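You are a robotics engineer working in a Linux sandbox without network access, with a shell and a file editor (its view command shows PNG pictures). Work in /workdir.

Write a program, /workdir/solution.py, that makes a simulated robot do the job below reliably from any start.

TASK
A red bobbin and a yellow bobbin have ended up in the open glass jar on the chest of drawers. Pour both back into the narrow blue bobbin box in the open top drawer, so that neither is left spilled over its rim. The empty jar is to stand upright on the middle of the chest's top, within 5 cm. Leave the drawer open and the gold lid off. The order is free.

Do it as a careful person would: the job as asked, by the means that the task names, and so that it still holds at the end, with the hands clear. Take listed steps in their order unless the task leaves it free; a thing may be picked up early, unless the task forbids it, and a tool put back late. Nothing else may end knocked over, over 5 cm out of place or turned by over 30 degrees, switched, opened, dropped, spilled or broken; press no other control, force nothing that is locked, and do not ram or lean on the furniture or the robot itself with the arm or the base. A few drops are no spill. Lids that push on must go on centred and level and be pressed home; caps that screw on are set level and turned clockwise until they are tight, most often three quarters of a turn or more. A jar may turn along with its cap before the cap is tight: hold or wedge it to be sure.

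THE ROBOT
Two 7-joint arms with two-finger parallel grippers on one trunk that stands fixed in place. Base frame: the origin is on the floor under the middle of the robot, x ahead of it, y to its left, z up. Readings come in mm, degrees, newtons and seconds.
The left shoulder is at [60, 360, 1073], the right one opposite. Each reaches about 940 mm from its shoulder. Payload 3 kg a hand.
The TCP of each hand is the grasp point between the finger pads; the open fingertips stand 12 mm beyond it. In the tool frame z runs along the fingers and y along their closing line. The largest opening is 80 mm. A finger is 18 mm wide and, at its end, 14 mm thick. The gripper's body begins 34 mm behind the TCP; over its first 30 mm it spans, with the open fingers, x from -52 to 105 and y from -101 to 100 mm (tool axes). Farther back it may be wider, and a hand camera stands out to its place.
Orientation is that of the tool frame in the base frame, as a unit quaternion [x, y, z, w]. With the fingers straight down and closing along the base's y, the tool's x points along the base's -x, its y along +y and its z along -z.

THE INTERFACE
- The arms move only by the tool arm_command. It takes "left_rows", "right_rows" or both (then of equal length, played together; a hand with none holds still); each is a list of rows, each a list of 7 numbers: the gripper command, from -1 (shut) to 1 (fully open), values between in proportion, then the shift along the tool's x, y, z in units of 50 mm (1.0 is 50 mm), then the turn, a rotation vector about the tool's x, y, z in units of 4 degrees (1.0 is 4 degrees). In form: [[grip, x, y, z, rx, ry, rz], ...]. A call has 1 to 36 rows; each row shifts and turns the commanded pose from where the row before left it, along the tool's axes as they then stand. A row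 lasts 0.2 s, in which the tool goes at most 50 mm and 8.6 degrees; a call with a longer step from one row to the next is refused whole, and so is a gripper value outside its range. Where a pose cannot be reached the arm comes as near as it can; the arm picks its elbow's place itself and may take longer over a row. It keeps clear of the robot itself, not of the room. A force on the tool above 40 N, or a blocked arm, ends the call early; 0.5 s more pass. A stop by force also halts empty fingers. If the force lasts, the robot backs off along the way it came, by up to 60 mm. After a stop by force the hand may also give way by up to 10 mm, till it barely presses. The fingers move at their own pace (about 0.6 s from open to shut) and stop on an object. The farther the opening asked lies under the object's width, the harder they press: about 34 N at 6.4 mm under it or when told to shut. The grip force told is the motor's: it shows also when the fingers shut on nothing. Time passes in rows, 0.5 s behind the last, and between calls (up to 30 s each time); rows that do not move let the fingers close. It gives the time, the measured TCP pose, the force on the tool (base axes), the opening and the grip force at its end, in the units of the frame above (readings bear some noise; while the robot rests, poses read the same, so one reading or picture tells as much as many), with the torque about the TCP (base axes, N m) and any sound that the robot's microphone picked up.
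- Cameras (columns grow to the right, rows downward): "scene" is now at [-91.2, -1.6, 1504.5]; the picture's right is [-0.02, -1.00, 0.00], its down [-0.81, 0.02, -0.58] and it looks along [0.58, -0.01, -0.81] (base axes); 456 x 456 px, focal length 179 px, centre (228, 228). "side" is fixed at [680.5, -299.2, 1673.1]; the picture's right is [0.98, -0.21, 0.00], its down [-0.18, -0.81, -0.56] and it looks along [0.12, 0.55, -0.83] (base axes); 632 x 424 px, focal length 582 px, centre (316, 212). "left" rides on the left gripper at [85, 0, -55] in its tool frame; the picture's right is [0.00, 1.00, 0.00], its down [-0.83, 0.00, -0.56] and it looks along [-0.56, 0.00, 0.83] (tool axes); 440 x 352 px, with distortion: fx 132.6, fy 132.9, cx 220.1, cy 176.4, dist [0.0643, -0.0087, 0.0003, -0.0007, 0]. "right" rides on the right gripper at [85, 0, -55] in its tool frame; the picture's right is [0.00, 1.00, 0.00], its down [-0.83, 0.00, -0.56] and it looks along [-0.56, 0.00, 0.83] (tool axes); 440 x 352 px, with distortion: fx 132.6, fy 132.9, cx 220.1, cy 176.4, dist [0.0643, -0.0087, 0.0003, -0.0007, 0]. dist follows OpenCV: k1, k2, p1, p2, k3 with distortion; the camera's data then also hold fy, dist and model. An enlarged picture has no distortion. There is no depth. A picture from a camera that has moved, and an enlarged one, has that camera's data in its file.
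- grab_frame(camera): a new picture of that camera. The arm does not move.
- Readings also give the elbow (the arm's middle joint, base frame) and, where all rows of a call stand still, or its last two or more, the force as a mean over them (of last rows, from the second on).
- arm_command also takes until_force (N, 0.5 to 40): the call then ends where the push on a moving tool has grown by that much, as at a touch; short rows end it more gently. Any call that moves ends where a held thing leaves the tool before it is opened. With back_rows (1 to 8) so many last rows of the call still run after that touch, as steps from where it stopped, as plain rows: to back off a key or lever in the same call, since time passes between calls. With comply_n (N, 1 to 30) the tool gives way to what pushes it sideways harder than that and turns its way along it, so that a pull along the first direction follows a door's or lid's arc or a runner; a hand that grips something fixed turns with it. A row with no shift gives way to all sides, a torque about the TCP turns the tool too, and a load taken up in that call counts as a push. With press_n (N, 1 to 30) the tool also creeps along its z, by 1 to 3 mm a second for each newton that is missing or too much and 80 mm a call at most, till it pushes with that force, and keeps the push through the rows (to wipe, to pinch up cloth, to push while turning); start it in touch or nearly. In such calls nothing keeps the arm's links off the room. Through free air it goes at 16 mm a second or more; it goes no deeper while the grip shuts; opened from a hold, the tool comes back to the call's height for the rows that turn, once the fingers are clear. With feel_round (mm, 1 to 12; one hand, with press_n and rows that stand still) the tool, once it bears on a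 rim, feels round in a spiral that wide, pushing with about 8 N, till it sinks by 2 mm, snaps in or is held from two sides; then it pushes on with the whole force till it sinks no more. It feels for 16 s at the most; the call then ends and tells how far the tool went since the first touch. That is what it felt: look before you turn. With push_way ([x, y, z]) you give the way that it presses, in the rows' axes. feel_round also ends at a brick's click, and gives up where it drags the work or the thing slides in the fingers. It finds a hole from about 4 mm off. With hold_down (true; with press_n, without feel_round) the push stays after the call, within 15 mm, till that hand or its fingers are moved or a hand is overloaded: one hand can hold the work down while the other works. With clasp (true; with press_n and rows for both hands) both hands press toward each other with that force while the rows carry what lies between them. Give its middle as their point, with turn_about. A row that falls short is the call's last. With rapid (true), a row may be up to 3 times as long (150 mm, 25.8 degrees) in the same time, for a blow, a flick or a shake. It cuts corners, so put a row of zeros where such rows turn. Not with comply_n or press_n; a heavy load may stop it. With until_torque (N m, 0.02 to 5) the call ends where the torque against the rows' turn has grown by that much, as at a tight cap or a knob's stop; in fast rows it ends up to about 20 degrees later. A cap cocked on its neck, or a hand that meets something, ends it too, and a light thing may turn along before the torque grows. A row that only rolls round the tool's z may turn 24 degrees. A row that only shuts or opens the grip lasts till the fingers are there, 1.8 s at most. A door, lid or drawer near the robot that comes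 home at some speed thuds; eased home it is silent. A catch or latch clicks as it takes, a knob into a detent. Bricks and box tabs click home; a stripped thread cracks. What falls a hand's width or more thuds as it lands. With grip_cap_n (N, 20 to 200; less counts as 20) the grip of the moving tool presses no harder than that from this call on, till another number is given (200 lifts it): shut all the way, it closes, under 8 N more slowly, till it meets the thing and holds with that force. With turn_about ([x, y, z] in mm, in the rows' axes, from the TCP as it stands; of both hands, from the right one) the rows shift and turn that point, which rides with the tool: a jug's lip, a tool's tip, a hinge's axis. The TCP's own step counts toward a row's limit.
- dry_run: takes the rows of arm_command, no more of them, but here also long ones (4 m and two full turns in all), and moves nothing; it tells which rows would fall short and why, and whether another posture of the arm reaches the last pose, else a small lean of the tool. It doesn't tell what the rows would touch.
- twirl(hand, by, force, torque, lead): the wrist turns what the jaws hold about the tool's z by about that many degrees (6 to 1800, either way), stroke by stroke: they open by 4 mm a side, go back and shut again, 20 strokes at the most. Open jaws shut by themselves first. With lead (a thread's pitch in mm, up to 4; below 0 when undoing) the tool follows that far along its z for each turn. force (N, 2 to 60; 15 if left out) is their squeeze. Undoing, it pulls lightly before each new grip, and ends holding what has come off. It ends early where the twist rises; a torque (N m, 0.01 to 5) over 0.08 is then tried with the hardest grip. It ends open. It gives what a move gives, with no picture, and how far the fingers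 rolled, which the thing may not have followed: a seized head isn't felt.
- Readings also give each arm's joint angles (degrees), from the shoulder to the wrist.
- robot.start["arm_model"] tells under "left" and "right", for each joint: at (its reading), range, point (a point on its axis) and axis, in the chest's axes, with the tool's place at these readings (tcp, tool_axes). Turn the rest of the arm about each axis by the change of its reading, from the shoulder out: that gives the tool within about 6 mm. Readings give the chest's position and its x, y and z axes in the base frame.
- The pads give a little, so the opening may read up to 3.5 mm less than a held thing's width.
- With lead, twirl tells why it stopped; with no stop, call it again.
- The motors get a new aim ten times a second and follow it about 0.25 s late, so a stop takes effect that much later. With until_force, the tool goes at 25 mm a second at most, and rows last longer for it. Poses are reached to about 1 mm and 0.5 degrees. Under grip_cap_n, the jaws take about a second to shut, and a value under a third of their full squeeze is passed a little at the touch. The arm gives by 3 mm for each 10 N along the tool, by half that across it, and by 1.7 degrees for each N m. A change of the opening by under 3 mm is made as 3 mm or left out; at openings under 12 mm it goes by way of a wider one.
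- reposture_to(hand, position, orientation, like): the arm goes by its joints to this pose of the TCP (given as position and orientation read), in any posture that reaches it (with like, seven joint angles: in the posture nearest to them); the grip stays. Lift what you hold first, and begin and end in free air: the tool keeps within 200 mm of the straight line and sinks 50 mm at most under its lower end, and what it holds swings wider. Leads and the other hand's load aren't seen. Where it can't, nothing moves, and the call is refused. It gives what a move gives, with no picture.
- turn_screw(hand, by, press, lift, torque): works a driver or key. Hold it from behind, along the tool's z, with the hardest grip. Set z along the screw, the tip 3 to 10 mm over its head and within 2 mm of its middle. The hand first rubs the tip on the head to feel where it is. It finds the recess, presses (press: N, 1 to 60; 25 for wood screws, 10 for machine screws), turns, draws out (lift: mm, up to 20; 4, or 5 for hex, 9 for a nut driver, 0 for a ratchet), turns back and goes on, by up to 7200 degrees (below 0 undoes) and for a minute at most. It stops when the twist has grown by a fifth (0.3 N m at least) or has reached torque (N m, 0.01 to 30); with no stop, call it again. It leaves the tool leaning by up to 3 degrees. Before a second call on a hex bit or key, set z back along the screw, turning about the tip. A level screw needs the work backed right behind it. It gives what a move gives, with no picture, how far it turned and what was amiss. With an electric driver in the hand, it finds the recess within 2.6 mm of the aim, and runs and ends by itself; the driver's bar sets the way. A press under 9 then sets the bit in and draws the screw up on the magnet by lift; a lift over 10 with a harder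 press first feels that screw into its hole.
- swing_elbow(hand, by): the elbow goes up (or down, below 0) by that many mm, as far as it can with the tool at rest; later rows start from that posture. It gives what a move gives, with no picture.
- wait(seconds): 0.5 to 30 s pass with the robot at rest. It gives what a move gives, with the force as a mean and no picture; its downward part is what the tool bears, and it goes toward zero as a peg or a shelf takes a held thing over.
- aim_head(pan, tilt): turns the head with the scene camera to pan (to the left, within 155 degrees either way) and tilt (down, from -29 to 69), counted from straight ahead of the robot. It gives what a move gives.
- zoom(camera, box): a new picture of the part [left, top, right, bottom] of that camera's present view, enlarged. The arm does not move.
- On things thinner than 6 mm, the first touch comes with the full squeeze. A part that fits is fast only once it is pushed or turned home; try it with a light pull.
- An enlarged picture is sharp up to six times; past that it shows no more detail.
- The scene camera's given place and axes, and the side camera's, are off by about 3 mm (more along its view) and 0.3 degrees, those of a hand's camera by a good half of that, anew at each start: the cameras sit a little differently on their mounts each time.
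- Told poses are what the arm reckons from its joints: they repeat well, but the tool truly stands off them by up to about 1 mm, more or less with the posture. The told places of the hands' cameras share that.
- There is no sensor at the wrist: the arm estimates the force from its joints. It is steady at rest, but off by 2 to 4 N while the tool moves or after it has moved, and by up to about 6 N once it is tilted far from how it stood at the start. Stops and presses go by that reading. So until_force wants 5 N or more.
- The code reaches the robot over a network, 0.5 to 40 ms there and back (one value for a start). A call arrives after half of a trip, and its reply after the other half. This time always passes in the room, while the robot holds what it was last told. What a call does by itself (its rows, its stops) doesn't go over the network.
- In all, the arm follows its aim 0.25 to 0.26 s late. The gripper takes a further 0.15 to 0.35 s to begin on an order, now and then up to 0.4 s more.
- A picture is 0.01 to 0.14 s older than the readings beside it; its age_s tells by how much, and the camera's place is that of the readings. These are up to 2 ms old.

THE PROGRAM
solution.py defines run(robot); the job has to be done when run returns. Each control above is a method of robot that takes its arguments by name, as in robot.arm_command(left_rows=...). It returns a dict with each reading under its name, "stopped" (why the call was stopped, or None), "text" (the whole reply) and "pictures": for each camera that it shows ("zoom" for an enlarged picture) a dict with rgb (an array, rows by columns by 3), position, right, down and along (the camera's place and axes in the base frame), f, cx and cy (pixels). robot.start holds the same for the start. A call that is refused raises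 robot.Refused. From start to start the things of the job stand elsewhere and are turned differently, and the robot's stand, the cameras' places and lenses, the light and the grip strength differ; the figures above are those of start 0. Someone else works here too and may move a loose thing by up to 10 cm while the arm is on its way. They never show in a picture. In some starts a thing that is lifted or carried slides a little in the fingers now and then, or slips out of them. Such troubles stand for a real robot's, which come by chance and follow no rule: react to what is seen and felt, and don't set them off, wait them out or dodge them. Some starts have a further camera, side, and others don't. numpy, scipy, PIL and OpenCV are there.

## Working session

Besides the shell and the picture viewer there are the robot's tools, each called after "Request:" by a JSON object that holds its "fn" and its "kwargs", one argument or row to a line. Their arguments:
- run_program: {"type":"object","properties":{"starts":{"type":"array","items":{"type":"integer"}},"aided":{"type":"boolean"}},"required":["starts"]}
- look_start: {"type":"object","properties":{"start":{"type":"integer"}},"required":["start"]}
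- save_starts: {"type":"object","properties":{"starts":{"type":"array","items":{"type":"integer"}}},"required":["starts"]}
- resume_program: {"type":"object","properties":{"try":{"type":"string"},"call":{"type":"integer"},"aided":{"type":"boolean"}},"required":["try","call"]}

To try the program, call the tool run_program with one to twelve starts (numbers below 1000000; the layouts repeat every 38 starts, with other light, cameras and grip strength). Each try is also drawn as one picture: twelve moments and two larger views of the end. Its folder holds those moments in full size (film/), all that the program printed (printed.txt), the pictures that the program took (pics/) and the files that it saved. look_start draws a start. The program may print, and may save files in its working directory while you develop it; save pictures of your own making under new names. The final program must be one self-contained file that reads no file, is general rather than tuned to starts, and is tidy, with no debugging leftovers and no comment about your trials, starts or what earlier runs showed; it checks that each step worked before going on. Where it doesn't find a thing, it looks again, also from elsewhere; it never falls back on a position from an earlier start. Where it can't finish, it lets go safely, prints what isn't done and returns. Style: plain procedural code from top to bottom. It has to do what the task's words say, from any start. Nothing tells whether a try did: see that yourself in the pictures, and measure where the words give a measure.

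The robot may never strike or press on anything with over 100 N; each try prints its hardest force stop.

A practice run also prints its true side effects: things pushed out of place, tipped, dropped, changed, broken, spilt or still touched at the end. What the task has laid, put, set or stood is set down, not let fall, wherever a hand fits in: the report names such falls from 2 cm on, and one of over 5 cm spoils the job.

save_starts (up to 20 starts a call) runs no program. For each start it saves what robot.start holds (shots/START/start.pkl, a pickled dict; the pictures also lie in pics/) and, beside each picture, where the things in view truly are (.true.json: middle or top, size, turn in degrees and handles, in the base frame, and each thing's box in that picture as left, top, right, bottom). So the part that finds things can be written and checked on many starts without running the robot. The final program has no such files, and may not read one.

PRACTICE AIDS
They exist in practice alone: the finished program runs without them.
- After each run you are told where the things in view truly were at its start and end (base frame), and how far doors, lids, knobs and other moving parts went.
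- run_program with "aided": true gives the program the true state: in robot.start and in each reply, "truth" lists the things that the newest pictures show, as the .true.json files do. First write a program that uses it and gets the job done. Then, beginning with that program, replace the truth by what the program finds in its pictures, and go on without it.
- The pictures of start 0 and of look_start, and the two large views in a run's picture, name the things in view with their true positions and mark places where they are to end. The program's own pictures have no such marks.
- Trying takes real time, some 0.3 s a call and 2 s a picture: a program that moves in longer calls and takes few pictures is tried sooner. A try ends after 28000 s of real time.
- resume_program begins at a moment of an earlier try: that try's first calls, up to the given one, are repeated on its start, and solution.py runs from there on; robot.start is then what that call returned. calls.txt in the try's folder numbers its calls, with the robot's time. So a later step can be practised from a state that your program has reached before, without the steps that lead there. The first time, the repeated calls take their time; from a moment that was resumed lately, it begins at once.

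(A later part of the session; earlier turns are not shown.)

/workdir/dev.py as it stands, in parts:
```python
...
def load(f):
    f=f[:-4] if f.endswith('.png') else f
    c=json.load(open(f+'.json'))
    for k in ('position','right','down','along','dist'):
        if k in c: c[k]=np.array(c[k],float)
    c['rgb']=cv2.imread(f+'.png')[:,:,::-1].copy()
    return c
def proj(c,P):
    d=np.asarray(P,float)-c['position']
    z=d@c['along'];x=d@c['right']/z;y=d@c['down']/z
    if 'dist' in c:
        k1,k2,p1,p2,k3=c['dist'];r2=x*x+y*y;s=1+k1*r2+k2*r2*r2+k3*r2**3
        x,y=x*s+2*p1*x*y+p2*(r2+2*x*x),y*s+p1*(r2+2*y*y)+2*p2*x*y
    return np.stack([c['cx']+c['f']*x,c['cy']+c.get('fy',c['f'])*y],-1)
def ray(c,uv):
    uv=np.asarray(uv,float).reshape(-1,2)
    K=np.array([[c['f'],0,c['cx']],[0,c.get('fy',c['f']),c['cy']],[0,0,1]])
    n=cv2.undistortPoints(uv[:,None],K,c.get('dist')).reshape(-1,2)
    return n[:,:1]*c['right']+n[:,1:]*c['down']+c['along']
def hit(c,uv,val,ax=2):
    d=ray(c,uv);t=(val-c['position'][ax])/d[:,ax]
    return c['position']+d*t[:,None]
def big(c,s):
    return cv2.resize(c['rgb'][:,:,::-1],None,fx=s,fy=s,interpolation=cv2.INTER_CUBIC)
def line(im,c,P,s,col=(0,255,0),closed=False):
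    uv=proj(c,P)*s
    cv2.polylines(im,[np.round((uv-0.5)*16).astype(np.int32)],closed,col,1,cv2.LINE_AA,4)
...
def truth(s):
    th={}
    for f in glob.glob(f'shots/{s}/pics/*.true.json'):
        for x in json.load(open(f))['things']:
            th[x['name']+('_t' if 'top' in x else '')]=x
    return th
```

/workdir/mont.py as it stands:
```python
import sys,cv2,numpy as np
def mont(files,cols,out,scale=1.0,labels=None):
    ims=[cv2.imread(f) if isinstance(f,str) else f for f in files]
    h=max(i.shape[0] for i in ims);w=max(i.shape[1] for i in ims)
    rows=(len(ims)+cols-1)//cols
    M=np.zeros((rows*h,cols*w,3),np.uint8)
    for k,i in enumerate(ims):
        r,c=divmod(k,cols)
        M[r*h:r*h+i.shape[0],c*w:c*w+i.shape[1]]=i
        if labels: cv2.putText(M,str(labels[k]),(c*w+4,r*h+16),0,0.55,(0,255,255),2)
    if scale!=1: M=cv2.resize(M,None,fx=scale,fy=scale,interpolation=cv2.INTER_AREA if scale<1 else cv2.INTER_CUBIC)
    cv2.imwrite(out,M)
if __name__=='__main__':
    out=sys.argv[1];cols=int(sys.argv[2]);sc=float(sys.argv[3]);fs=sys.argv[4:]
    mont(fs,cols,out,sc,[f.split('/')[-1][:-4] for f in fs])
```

View /workdir/v/a.png

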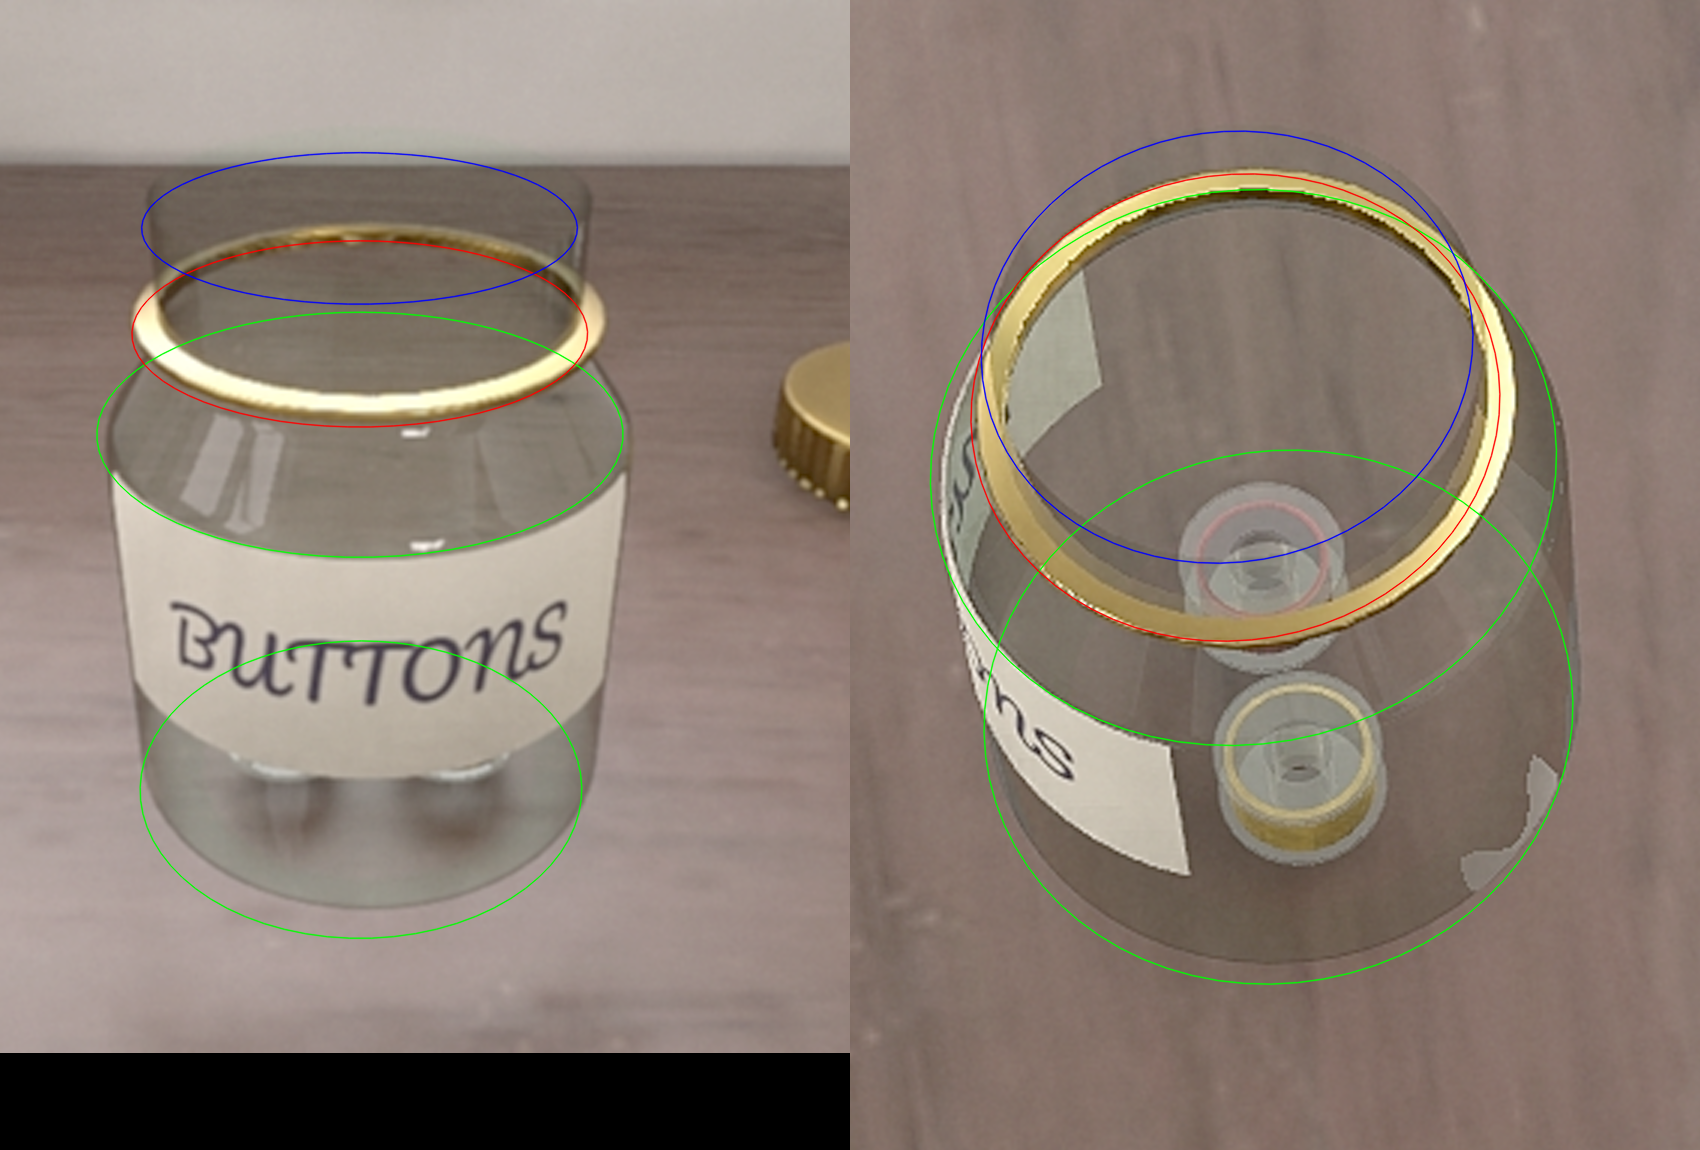

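```bash
cd /workdir; cat > wf.py <<'E'
from dev import *
from mont import mont
import itertools,sys
def boxw(im,c,lo,hi,s,col):
    for a in range(3):
        o=[i for i in range(3) if i!=a]
        for u,v in itertools.product((lo[o[0]],hi[o[0]]),(lo[o[1]],hi[o[1]])):
            P=np.zeros((30,3));P[:,a]=np.linspace(lo[a],hi[a],30);P[:,o[0]]=u;P[:,o[1]]=v
            d=P-c['position'];ok=(d@c['along'])/np.linalg.norm(d,axis=1)>0.45
            if ok.sum()>1: line(im,c,P[ok],s,col)
L=[]
for st,cam in [(4,'side'),(12,'side'),(21,'side'),(8,'side')]:
    c=load(f'shots/{st}/pics/000_{cam}');s=1.5;im=big(c,s)
    X,Y,_=truth(st)['cloth chest top_t']['top']
    o=np.array([X-204,Y,0])
    boxw(im,c,o+[0,-344,828],o+[408,344,850],s,(0,255,0))
    boxw(im,c,o+[-312,-332,600],o+[-294,332,825],s,(0,0,255))
    boxw(im,c,o+[-280,-290,635],o+[70,290,760],s,(255,0,0))
    boxw(im,c,o+[-900,380,700],o+[430,381,1000],s,(255,0,255))
    boxw(im,c,[-150,-500,700],[200,500,740],s,(0,255,255))
    L.append(im)
mont(L,2,'v/a.png')
E
python3 wf.py
```

```text
(no output)
```

View /workdir/v/a.png

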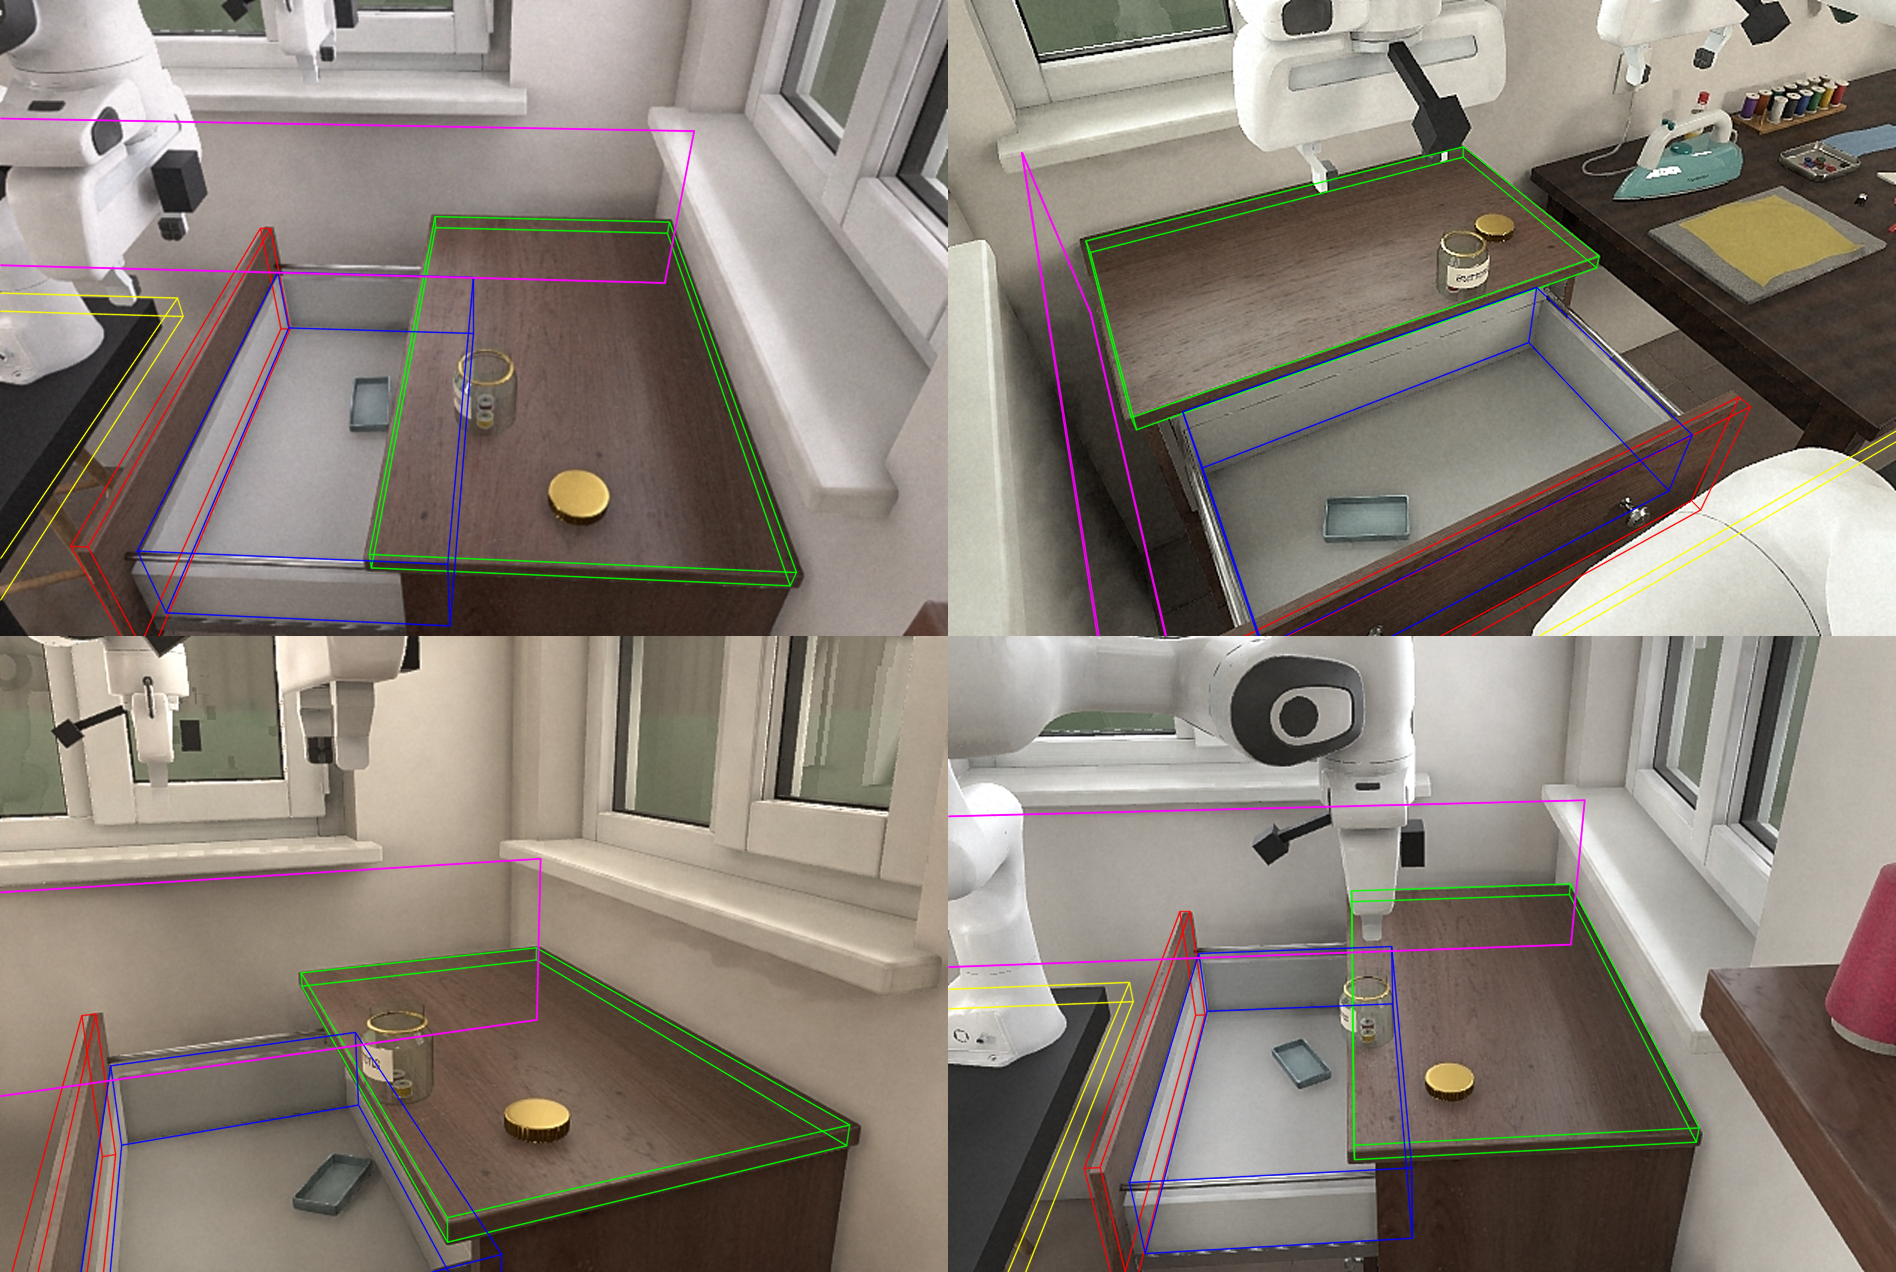

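```bash
cd /workdir; cat > tri.py <<'E'
from dev import *
off={4:(0,0),12:(948,0),21:(0,636),8:(948,636)}
def tri(obs,rel=True):
    A=np.zeros((3,3));b=np.zeros(3);L=[]
    for st,(u,v) in obs.items():
        c=load(f'shots/{st}/pics/000_side');X,Y,_=truth(st)['cloth chest top_t']['top']
        d=ray(c,[(u-off[st][0])/1.5,(v-off[st][1])/1.5])[0];d/=np.linalg.norm(d)
        p=c['position']-(np.array([X,Y,0]) if rel else 0)
        M=np.eye(3)-np.outer(d,d);A+=M;b+=M@p;L.append((M,p))
    x=np.linalg.solve(A,b)
    return x.round(),[round(float(np.linalg.norm(M@(x-p))),1) for M,p in L]
for n,o in {'front TL inner':{4:(273,228),21:(103,1014),8:(1192,911)},'front TR outer':{4:(76,548),8:(1089,1173),12:(1750,405)},
'rail L':{4:(280,268),21:(108,1057),8:(1198,949)},'rail R':{4:(128,556),8:(1122,1187)},'wallL':{4:(283,277),21:(115,1079),8:(1203,958)},
'floor BL':{21:(349,1106),12:(1203,467)},'floor FL':{4:(289,327),21:(122,1145),8:(1207,1011)},'sillL':{4:(527,89),21:(381,845),8:(1430,775)},'sillB L':{4:(648,108),21:(500,842),8:(1541,786)},'sillB R':{4:(815,490),21:(886,965),8:(1692,1032)},
'top FL':{4:(432,215),21:(297,972),8:(1348,889),12:(1134,421)},'top BR':{4:(802,575),21:(860,1126),8:(1702,1131)}}.items(): print(n,tri(o))
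print(tri({4:(157,298),8:(1106,988)},False))
c=load('shots/0/pics/000_scene');print(hit(c,[(67,405),(387,398),(349,284),(112,285)],740))
E
python3 tri.py
```

```text
front TL inner (array([-491.,  327.,  827.]), [1.5, 3.4, 2.4])
front TR outer (array([-511., -335.,  822.]), [2.4, 2.0, 1.6])
rail L (array([-485.,  298.,  767.]), [4.1, 4.2, 1.9])
rail R (array([-492., -296.,  759.]), [0.0, 0.0])
wallL (array([-485.,  319.,  731.]), [2.2, 3.6, 3.1])
floor BL (array([-146.,  288.,  641.]), [6.0, 6.0])
floor FL (array([-485.,  294.,  634.]), [0.7, 0.8, 0.6])
sillL (array([ -48.,  447., 1035.]), [8.1, 8.0, 4.0])
sillB L (array([ 143.,  372., 1035.]), [4.7, 1.9, 3.9])
sillB R (array([ 149., -402., 1032.]), [2.4, 1.0, 2.7])
top FL (array([-211.,  343.,  853.]), [1.4, 0.4, 1.6, 2.5])
top BR (array([ 206., -351.,  853.]), [2.4, 1.9, 1.9])
(array([149., 524., 719.]), [2.6, 2.6])
[[-200.01101697  495.7837497   740.        ]
 [-206.87677894 -495.87421481  740.        ]
 [ 150.71256385 -526.6261884   740.        ]
 [ 169.56950077  488.88478759  740.        ]]
```

```bash
cd /workdir; cat > kin.py <<'E'
import numpy as np,pickle
from scipy.spatial.transform import Rotation as Rot
S0=pickle.load(open('shots/0/start.pkl','rb'))
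def rot(a,t):
    K=np.array([[0,-a[2],a[1]],[a[2],0,-a[0]],[-a[1],a[0],0]])
    return np.eye(3)+np.sin(t)*K+(1-np.cos(t))*K@K
class Arm:
    def __init__(s,h):
        m=S0['arm_model'][h];o=np.array([0,0,1073.])
        s.at=np.array(m['at']);s.pt=np.array(m['point'])+o;s.ax=np.array(m['axis']);s.ax/=np.linalg.norm(s.ax,axis=1)[:,None]
        s.tcp=np.array(m['tcp'])+o;s.R=np.array(m['tool_axes']).T;s.rng=np.array(m['range'])
    def fk(s,q):
        R=np.eye(3);t=np.zeros(3);P=[];A=[];T=[]
        for i in range(7):
            P.append(R@s.pt[i]+t);A.append(R@s.ax[i])
            r=rot(s.ax[i],np.radians(q[i]-s.at[i]))
            t=t+R@(s.pt[i]-r@s.pt[i]);R=R@r;T.append((R,t))
        return R@s.tcp+t,R@s.R,np.array(P),np.array(A),T
    def ik(s,q,p,R,it=20):
        q=np.array(q,float)
        for _ in range(it):
            p0,R0,P,A,_=s.fk(q)
            J=np.vstack([np.cross(A,p0-P).T/1000,A.T])
            e=np.r_[(p-p0)/1000,Rot.from_matrix(R@R0.T).as_rotvec()]
            if np.abs(e).max()<1e-5:break
            q+=np.degrees(J.T@np.linalg.solve(J@J.T+1e-5*np.eye(6),e))
        return q
if __name__=='__main__':
  for h,q0,q1 in [('right',[21.8,-5.5,5.4,111.6,0.5,73.9,27.1],[9.5,-40.4,-11.6,135.9,-7.5,83.9,1.5]),('left',[-61.5, -54.2, 93.8, 147.9, -146.8, 38.5, 32.3],[-70.0, -62.3, 109.7, 133.7, -127.5, 35.8, 24.1])]:
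    a=Arm(h);p0,R0,*_=a.fk(q0);p1,R1,*_=a.fk(q1);print(p0,p1)
    q=q0
    for t in np.linspace(0,1,30): q=a.ik(q,p0+(p1-p0)*t,R1)
    print(q.round(1),q1)
E
python3 kin.py
```

```text
[ 531.98038769 -115.14506844 1161.03246247] [ 400.29610524 -398.96447733 1200.16370119]
[ 10.6 -40.5 -12.4 135.9  -8.   84.    2. ] [9.5, -40.4, -11.6, 135.9, -7.5, 83.9, 1.5]
[ 559.8288882   200.85201466 1000.42079305] [580.15442808 107.88617067 918.90001533]
[ -70.   -62.3  109.7  133.7 -127.5   35.8   24.1] [-70.0, -62.3, 109.7, 133.7, -127.5, 35.8, 24.1]
```

```bash
cd /workdir; cat >> kin.py <<'E'
def unit(v): return v/np.linalg.norm(v)
def link_balls(a):
    """list of (link, centre at start config, radius)"""
    P,A=a.pt,a.ax;B=[]
    up=unit(P[2]-P[1]);fore_dir=-A[4] if A[4]@(P[4]-P[3])<0 else A[4]
    for k in (-80,0,80): B.append((1,P[1]+k*A[1],62))
    for k in (120,180,240): B.append((2,P[1]+k*up,62))
    for k in (-60,0,60): B.append((3,P[3]+k*A[3],60))
    for k in (310,250,200): B.append((3,P[4]-k*fore_dir,58))
    for k,s,r in ((150,45,50),(100,75,40),(50,80,45),(0,80,52),(0,30,52),(0,-5,48)): B.append((4,P[4]-k*fore_dir+s*A[5],r))
    z=a.R[:,2];j7=a.tcp-207*z
    B.append((5,(P[5]+j7)/2,50))
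    for k in (-40,0,35): B.append((5,j7+k*z,48))
    for c,r in TOOL: B.append((6,a.tcp+a.R@np.array(c),r))
    return B
TOOL=[((0,0,-135),46),((35,35,-128),26),((55,55,-125),22),((92,0,-66),22),((62,0,-84),12),((-40,0,-70),24)]
TOOL+=[((0,y,-56),24) for y in (-80,-40,0,40,80)]+[((0,y,-98),30) for y in (-75,-38,38,75)]
TOOL+=[((0,y*1.0,z),12) for y,z in ((-45,2),(45,2),(-50,-18),(50,-18))]
def balls(a,q,B):
    T=a.fk(q)[4]
    return np.array([T[l][0]@c+T[l][1] for l,c,r in B]),np.array([r for l,c,r in B])
E
cat > ov.py <<'E'
from dev import *
from kin import *
from mont import mont
L=[]
def draw(c,h,q,s):
    a=Arm(h);C,r=balls(a,q,link_balls(a));im=big(c,s)
    for p,rr in zip(C,r):
        z=(p-c['position'])@c['along']
        if z>100:
            u=proj(c,p)*s;cv2.circle(im,(int(u[0]),int(u[1])),int(rr*c['f']*s/z),(0,0,255),1,cv2.LINE_AA)
    return im
q=[-70.0, -62.3, 109.7, 133.7, -127.5, 35.8, 24.1]
L.append(draw(load('runs/003_start0/pics/013_zoom'),'left',q,1.4))
L.append(draw(load('runs/003_start0/pics/014_scene')  ,'left',q,2)[250:850])
for st,h in ((21,'left'),(8,'right'),(12,'left'),(28,'left')):
    d=pickle.load(open(f'shots/{st}/start.pkl','rb'))
    L.append(draw(load(f'shots/{st}/pics/000_side'),h,d[h+'_joint angles'],1.4)[:400])
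mont(L,2,'v/a.png')
E
python3 ov.py
```

```text
(no output)
```

View /workdir/v/a.png

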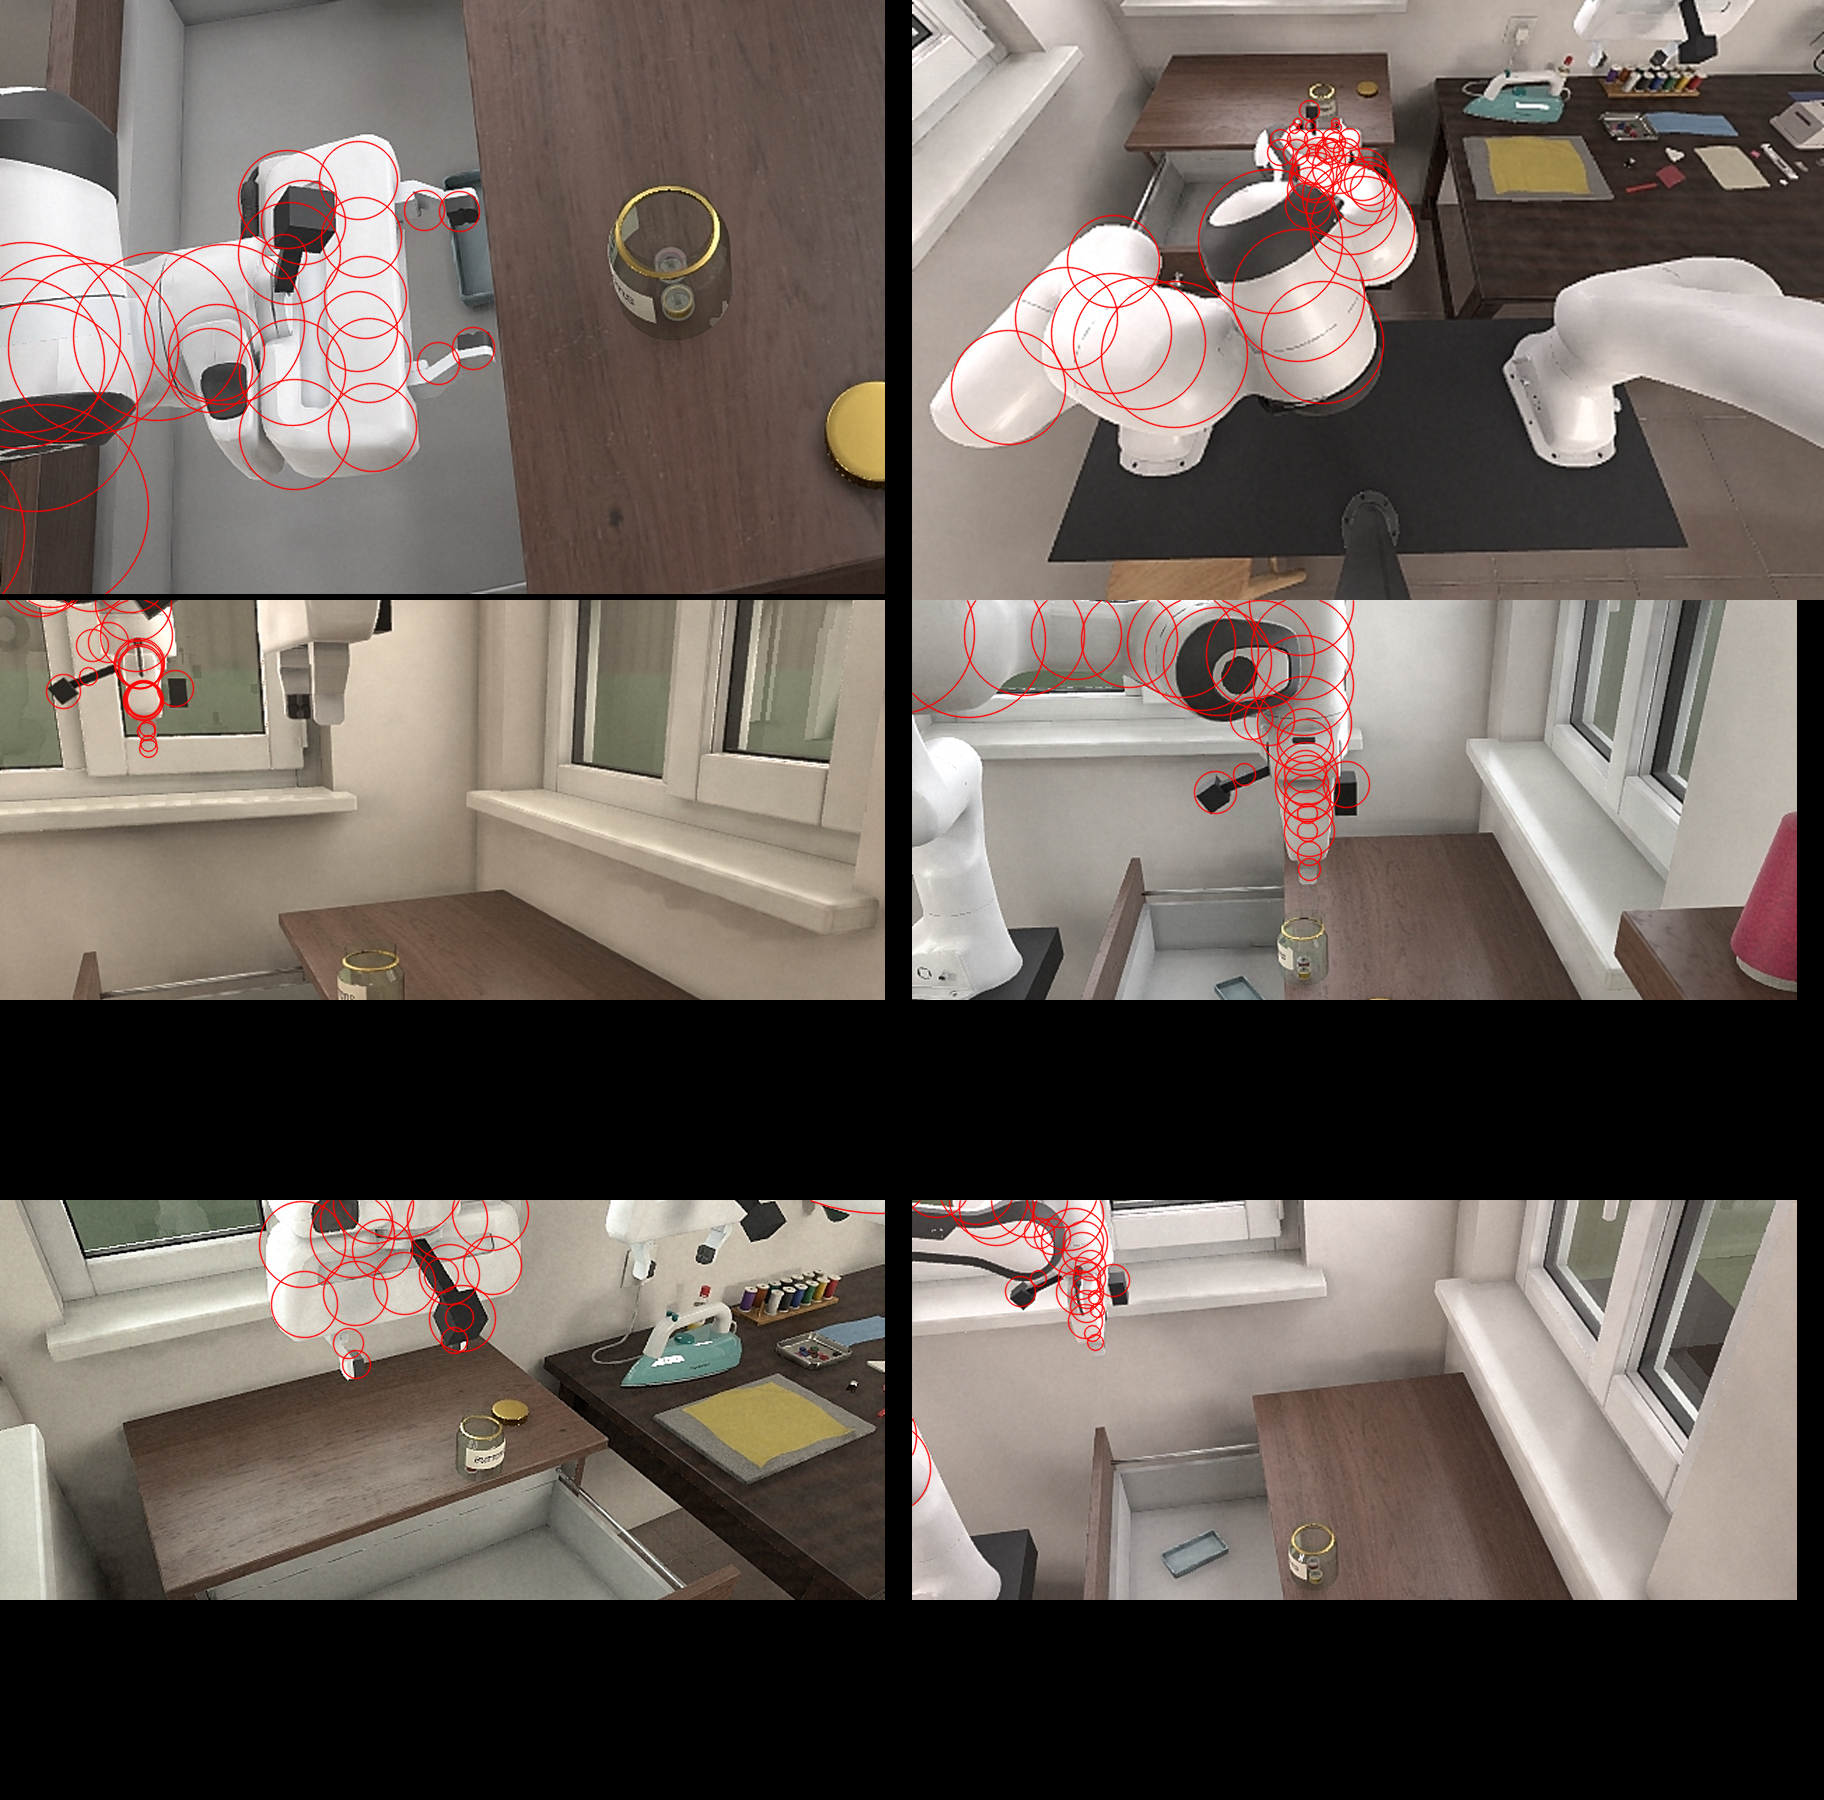

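```bash
cd /workdir; sed -i 's/P\[4\]-k\*fore_dir+s\*A\[5\]/P[4]-k*fore_dir-s*A[5]/' kin.py
cat > solution.py <<'E'
import numpy as np, os, sys, time
from scipy.spatial.transform import Rotation as Rot
def pose(r,h='left'):
    return np.array(r[h+'_position'],float),Rot.from_quat(r[h+'_orientation']).as_matrix()
def rows_to(p,R,p1,R1,g,step=40,turn=7):
    rv=Rot.from_matrix(R.T@R1).as_rotvec()
    n=int(max(1,np.ceil(np.linalg.norm(p1-p)/step),np.ceil(np.degrees(np.linalg.norm(rv))/turn)))
    rows=[];Rc=R
    for i in range(n):
        rows.append([g,*(Rc.T@(p1-p)/n/50),*(np.degrees(rv)/n/4)])
        Rc=Rc@Rot.from_rotvec(rv/n).as_matrix()
    return [[float(v) for v in r] for r in rows]
def proj(c,P):
    d=np.array(P)-c['position']
    return c['cx']+c['f']*(d@c['right'])/(d@c['along']),c['cy']+c['f']*(d@c['down'])/(d@c['along'])
def run(robot):
    r=robot.start
    J=[np.array(t['centre']) for t in r['truth'] if t['name']=='button jar'][0]
    def zoom(cam,c,P,w):
        u,v=proj(c,P)
        return robot.zoom(camera=cam,box=[int(u-w),int(v-w),int(u+w),int(v+w)])
    p,R=pose(r,'right')
    r=robot.arm_command(right_rows=rows_to(p,R,np.array([400,-400,1200.]),R,1))
    R1=np.array([[0,0,1],[0,-1,0],[1,0,0.]]).T
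    r=robot.reposture_to(hand='left',position=[560,200,1000],orientation=list(Rot.from_matrix(R1).as_quat()),like=[-61.5, -54.2, 93.8, 147.9, -146.8, 38.5, 32.3])
    def go(p1,R1,g,**k):
        nonlocal r
        r=robot.arm_command(left_rows=rows_to(*pose(r),np.array(p1,float),R1,g,**k))
        print(r['time'],r['stopped'],r['left_position'],np.round(p1,1),r['left_force'],r['left_opening'],r['left_finger_force'],r['left_joint angles'],[l for l in r['text'].split('\n') if 'sound' in l or 'hear' in l])
    go([J[0]-100,J[1],908],R1,1)
    go([J[0]-30,J[1],908],R1,1,step=20)
    go([J[0]-5,J[1],908],R1,1,step=8)
    robot.grab_frame(camera='left')
    go([J[0]-5,J[1],908],R1,-1)
    print(r['text'])
    go([J[0]-5,J[1],940],R1,-1,step=10)
    robot.grab_frame(camera='left')
    go([J[0]-5,J[1]+100,980],R1,-1)
    for a in [30,60,75,85,90,95,100,105,110,115,120,125,130,135,140,145,150,160]:
        go([J[0]-5,J[1]+100,980],R1@Rot.from_euler('z',a,degrees=True).as_matrix(),-1,turn=2.5)
        z=robot.grab_frame(camera='left')
        if a in(90,110,120,130): zoom('side',robot.start['pictures']['side'],[J[0],J[1]+100,980],50)
        p,R=pose(r)
        print(a,[(t['name'][-6:],(R.T@(np.array(t['centre'])-p)).round().tolist(),t['tilt']) for t in z['truth'] if t['name'] in('thread bobbin','button jar')])
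E
```

```text
(no output)
```

Request:
{"fn": "run_program", "kwargs": {
  "starts": [0],
  "aided": true
}}

```text
start 0: the program ran to its end; ended at 40 s after 50 calls; force stops 0; side effects: button jar tipped; button jar is still touched; picture: runs/004_start0/film.png
truly, at the start (base frame, mm): button jar middle [700.0, 108.0, 896.0], turned -90.0 degrees; bobbin box top [568.0, 292.0, 638.0], turned 93.0 degrees; cloth chest top top [798.0, 270.0, 850.0], turned -90.0 degrees; thread bobbin middle [700.0, 121.0, 860.0], turned -90.0 degrees; bobbin box middle [568.0, 292.0, 643.0], turned 93.0 degrees; thread bobbin middle [700.0, 95.0, 860.0], turned -90.0 degrees; jar lid middle [800.0, -12.0, 857.0], turned -90.0 degrees
truly, at the end (base frame, mm): button jar middle [700.0, 212.0, 991.0], turned 90.0 degrees; bobbin box top [568.0, 292.0, 638.0], turned 93.0 degrees; cloth chest top top [798.0, 270.0, 850.0], turned -90.0 degrees; thread bobbin middle [811.0, 158.0, 860.0], turned -70.0 degrees; bobbin box middle [568.0, 292.0, 643.0], turned 93.0 degrees; thread bobbin middle [717.0, 130.0, 856.0], turned -156.0 degrees; jar lid middle [800.0, -12.0, 857.0], turned -90.0 degrees; top cloth chest drawer middle [423.0, 270.0, 684.0], slid to 310.0 (shut 0.0, open 313.0)
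truly, parts that move: top cloth chest drawer slides from 0 (shut) to 313 (open) mm: 310 at the start, 310 to 310 on the way, 310 at the end
3.0], 106), ('bobbin', [-48.0, 22.0, 5.0], 106)]
29.4 None [694.8, 207.1, 979.2] [695. 208. 980.] [1.1, -0.8, 2.1] 71.4 34.3 [-85.6, -78.9, 100.8, 122.1, -156.3, 29.9, -51.1] []
110 [('on jar', [-12.0, 0.0, 5.0], 110), ('bobbin', [-32.0, 17.0, 19.0], 117), ('bobbin', [-38.0, 21.0, 1.0], 108)]
30.4 None [695.0, 208.4, 979.8] [695. 208. 980.] [1.6, -2.0, 1.7] 71.4 34.2 [-85.7, -79.3, 100.7, 122.1, -156.5, 29.9, -55.4] []
115 [('on jar', [-12.0, -0.0, 5.0], 115), ('bobbin', [16.0, 18.0, 5.0], 178), ('bobbin', [-3.0, 22.0, 6.0], 111)]
31.6 None [694.9, 208.7, 980.3] [695. 208. 980.] [1.0, -1.6, 1.4] 71.4 33.2 [-85.8, -78.2, 100.9, 122.3, -156.3, 30.3, -62.3] []
120 [('on jar', [-12.0, 0.0, 5.0], 121), ('bobbin', [16.0, 18.0, 5.0], 172), ('bobbin', [-4.0, 22.0, 6.0], 117)]
32.6 None [695.1, 207.8, 979.8] [695. 208. 980.] [1.1, -1.0, 1.2] 71.4 33.6 [-85.5, -80.1, 100.5, 121.9, -156.6, 29.5, -64.4] []
125 [('on jar', [-12.0, -1.0, 6.0], 125), ('bobbin', [17.0, 17.0, 5.0], 168), ('bobbin', [-1.0, 21.0, 6.0], 129)]
33.8 None [695.2, 208.0, 979.7] [695. 208. 980.] [2.2, -1.5, 1.5] 71.4 34.7 [-85.8, -78.9, 100.7, 121.9, -156.8, 29.4, -70.7] []
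130 [('on jar', [-12.0, 0.0, 6.0], 130), ('bobbin', [120.0, 53.0, 106.0], 43), ('bobbin', [139.0, 44.0, 25.0], 177)]
34.8 None [695.2, 208.0, 980.6] [695. 208. 980.] [1.9, -1.3, 0.4] 71.4 33.9 [-85.6, -79.6, 100.5, 121.9, -156.5, 29.4, -75.2] []
135 [('on jar', [-12.0, -0.0, 6.0], 135), ('bobbin', [121.0, 50.0, 116.0], 90), ('bobbin', [143.0, 33.0, 22.0], 180)]
36.0 None [694.9, 207.7, 979.9] [695. 208. 980.] [1.4, -1.4, 1.4] 71.4 34.2 [-85.7, -78.5, 100.8, 122.1, -155.9, 29.9, -81.7] []
140 [('on jar', [-12.0, 0.0, 5.0], 140), ('bobbin', [124.0, 39.0, 116.0], 90), ('bobbin', [145.0, 20.0, 22.0], 180)]
37.2 None [695.1, 208.0, 980.3] [695. 208. 980.] [1.8, -2.0, 1.9] 71.4 34.2 [-85.4, -80.6, 100.3, 121.9, -156.8, 29.3, -83.9] []
145 [('on jar', [-12.0, 0.0, 5.0], 145), ('bobbin', [127.0, 29.0, 116.0], 90), ('bobbin', [147.0, 8.0, 22.0], 180)]
38.4 None [695.1, 208.2, 979.7] [695. 208. 980.] [2.8, -2.0, 1.7] 71.4 34.3 [-85.6, -79.3, 100.7, 122.1, -156.3, 29.9, -90.9] []
150 [('on jar', [-12.0, -0.0, 5.0], 150), ('bobbin', [129.0, 16.0, 116.0], 90), ('bobbin', [146.0, -6.0, 22.0], 180)]
39.8 None [695.2, 207.7, 979.5] [695. 208. 980.] [1.2, -2.2, 3.1] 71.4 33.8 [-85.4, -80.5, 100.5, 121.9, -156.3, 29.5, -99.8] []
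160 [('on jar', [-12.0, 0.0, 5.0], 160), ('bobbin', [130.0, -6.0, 115.0], 90), ('bobbin', [143.0, -31.0, 21.0], 180)]
```

```bash
cd /workdir; cut -c1-250 runs/004_start0/printed.txt | head -50; ls runs/004_start0/pics/*.png; P=runs/004_start0/pics; python3 mont.py v/a.png 4 1 $(ls $P/*.png | sed -n '5,6p;11,22p')
```

```text
7.8 None [599.9, 108.1, 907.8] [600. 108. 908.] [1.4, -1.6, 2.7] 80.0 0.0 [-74.4, -63.6, 111.9, 130.3, -127.7, 36.6, 24.1] []
9.1 None [669.5, 108.2, 908.4] [670. 108. 908.] [0.8, -1.4, 3.0] 80.0 0.0 [-86.3, -65.9, 113.7, 118.6, -131.7, 34.8, 24.6] []
10.5 None [695.4, 107.0, 908.1] [695. 108. 908.] [-0.4, -1.9, 3.0] 80.0 0.0 [-90.6, -67.0, 114.4, 113.7, -132.5, 33.7, 24.3] []
11.8 None [694.4, 107.9, 908.3] [695. 108. 908.] [1.0, -1.8, 3.2] 71.4 34.4 [-90.5, -66.7, 114.4, 114.0, -132.8, 33.9, 24.8] []
time: 11.8
left_position: [694.4, 107.9, 908.3]
left_orientation: [0.707, 0.001, 0.707, 0.0]
left_force: [1.0, -1.8, 3.2]
left_torque: [0.17, 0.17, 0.19]
left_opening: 71.4
left_finger_force: 34.4
left_joint angles: [-90.5, -66.7, 114.4, 114.0, -132.8, 33.9, 24.8]
left_elbow: [137.9, 56.8, 1165.9]
right_position: [399.7, -399.3, 1199.5]
right_orientation: [0.0, 1.0, 0.0, 0.0]
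right_force: [0.4, -0.4, 0.0]
right_torque: [-0.01, 0.07, -0.04]
right_opening: 80.0
right_finger_force: 0.0
right_joint angles: [9.5, -40.5, -11.7, 136.0, -7.6, 83.9, 1.4]
right_elbow: [-79.1, -400.0, 1366.1]
left joints allow a turn about the tool's z of: [270.0, -120.0]
chest position: [0.0, 0.2, 1072.8]
chest axes: [[1.0, 0.0, 0.0], [0.0, 1.0, 0.0], [0.0, 0.0, 1.0]]
head pan, tilt: [-1.3, 54.3]
13.1 None [695.1, 108.4, 939.8] [695. 108. 940.] [1.5, -1.9, 0.2] 71.4 33.7 [-89.1, -63.8, 111.6, 115.0, -135.4, 32.0, 24.4] []
14.3 None [696.3, 207.6, 979.4] [695. 208. 980.] [2.5, -2.7, 1.7] 71.4 33.8 [-91.3, -56.7, 107.5, 124.8, -153.5, 39.5, 35.3] []
17.4 None [695.3, 207.8, 979.8] [695. 208. 980.] [1.8, -0.8, 1.4] 71.4 34.0 [-87.5, -69.8, 103.1, 123.1, -153.8, 33.3, 17.9] []
30 [('on jar', [-12.0, 0.0, 6.0], 30), ('bobbin', [-48.0, 2.0, 6.0], 30), ('bobbin', [-49.0, 23.0, 6.0], 30)]
20.4 None [695.1, 207.7, 979.6] [695. 208. 980.] [1.7, -1.9, 2.4] 71.4 34.0 [-85.6, -79.6, 100.6, 121.9, -156.5, 29.6, -0.1] []
60 [('on jar', [-12.0, -0.0, 6.0], 60), ('bobbin', [-49.0, 2.0, 6.0], 60), ('bobbin', [-48.0, 22.0, 6.0], 60)]
22.4 None [695.3, 208.0, 980.3] [695. 208. 980.] [1.1, -1.6, 1.6] 71.4 33.9 [-85.6, -79.6, 100.6, 122.0, -156.2, 29.8, -15.7] []
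75 [('on jar', [-11.0, 0.0, 6.0], 75), ('bobbin', [-48.0, 13.0, 23.0], 76), ('bobbin', [-48.0, 22.0, 5.0], 76)]
23.8 None [694.2, 208.0, 980.0] [695. 208. 980.] [2.1, -0.5, 1.8] 71.4 34.0 [-85.4, -80.0, 100.4, 122.0, -157.0, 29.4, -24.4] []
85 [('on jar', [-12.0, -0.0, 6.0], 85), ('bobbin', [-48.0, 14.0, 23.0], 86), ('bobbin', [-49.0, 22.0, 5.0], 85)]
24.8 None [695.0, 207.7, 980.0] [695. 208. 980.] [1.5, -1.0, 1.7] 71.4 34.3 [-85.7, -79.0, 100.7, 122.0, -156.5, 29.8, -30.8] []
90 [('on jar', [-11.0, -0.0, 6.0], 90), ('bobbin', [-48.0, 14.0, 23.0], 91), ('bobbin', [-48.0, 22.0, 5.0], 90)]
26.0 None [695.1, 208.2, 979.9] [695. 208. 980.] [2.5, -1.6, 2.2] 71.4 34.6 [-85.6, -79.6, 100.7, 122.0, -156.0, 30.0, -35.5] []
95 [('on jar', [-12.0, -0.0, 6.0], 95), ('bobbin', [-49.0, 13.0, 23.0], 95), ('bobbin', [-48.0, 22.0, 5.0], 95)]
27.2 None [695.2, 208.2, 980.5] [695. 208. 980.] [2.3, -1.4, 1.7] 71.4 33.6 [-85.9, -78.1, 100.9, 122.1, -156.5, 30.1, -41.8] []
100 [('on jar', [-12.0, -0.0, 6.0], 100), ('bobbin', [-48.0, 13.0, 23.0], 101), ('bobbin', [-49.0, 22.0, 5.0], 101)]
28.4 None [695.1, 208.1, 980.4] [695. 208. 980.] [2.1, -2.2, 1.7] 71.4 34.0 [-85.5, -80.8, 100.4, 121.9, -156.3, 29.5, -44.4] []
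105 [('on jar', [-12.0, 1.0, 6.0], 105), ('bobbin', [-48.0, 13.0, 23.0], 106), ('bobbin', [-48.0, 22.0, 5.0], 106)]
29.4 None [694.8, 207.1, 979.2] [695. 208. 980.] [1.1, -0.8, 2.1] 71.4 34.3 [-85.6, -78.9, 100.8, 122.1, -156.3, 29.9, -51.1] []
110 [('on jar', [-12.0, 0.0, 5.0], 110), ('bobbin', [-32.0, 17.0, 19.0], 117), ('bobbin', [-38.0, 21.0, 1.0], 108)]
30.4 None [695.0, 208.4, 979.8] [695. 208. 980.] [1.6, -2.0, 1.7] 71.4 34.2 [-85.7, -79.3, 100.7, 122.1, -156.5, 29.9, -55.4] []
115 [('on jar', [-12.0, -0.0, 5.0], 115), ('bobbin', [16.0, 18.0, 5.0], 178), ('bobbin', [-3.0, 22.0, 6.0], 111)]
31.6 None [694.9, 208.7, 980.3] [695. 208. 980.] [1.0, -1.6, 1.4] 71.4 33.2 [-85.8, -78.2, 100.9, 122.3, -156.3, 30.3, -62.3] []
120 [('on jar', [-12.0, 0.0, 5.0], 121), ('bobbin', [16.0, 18.0, 5.0], 172), ('bobbin', [-4.0, 22.0, 6.0], 117)]
32.6 None [695.1, 207.8, 979.8] [695. 208. 980.] [1.1, -1.0, 1.2] 71.4 33.6 [-85.5, -80.1, 100.5, 121.9, -156.6, 29.5, -64.4] []
runs/004_start0/pics/000_left.png
runs/004_start0/pics/000_right.png
runs/004_start0/pics/000_scene.png
runs/004_start0/pics/000_side.png
runs/004_start0/pics/007_left.png
runs/004_start0/pics/011_left.png
runs/004_start0/pics/015_left.png
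runs/004_start0/pics/017_left.png
runs/004_start0/pics/019_left.png
runs/004_start0/pics/022_left.png
runs/004_start0/pics/024_left.png
runs/004_start0/pics/025_zoom.png
runs/004_start0/pics/027_left.png
runs/004_start0/pics/029_left.png
runs/004_start0/pics/032_left.png
runs/004_start0/pics/034_left.png
runs/004_start0/pics/035_zoom.png
runs/004_start0/pics/037_left.png
runs/004_start0/pics/039_left.png
runs/004_start0/pics/040_zoom.png
runs/004_start0/pics/042_left.png
runs/004_start0/pics/045_left.png
runs/004_start0/pics/046_zoom.png
runs/004_start0/pics/048_left.png
runs/004_start0/pics/050_left.png
runs/004_start0/pics/052_left.png
runs/004_start0/pics/054_left.png
runs/004_start0/pics/057_left.png
```

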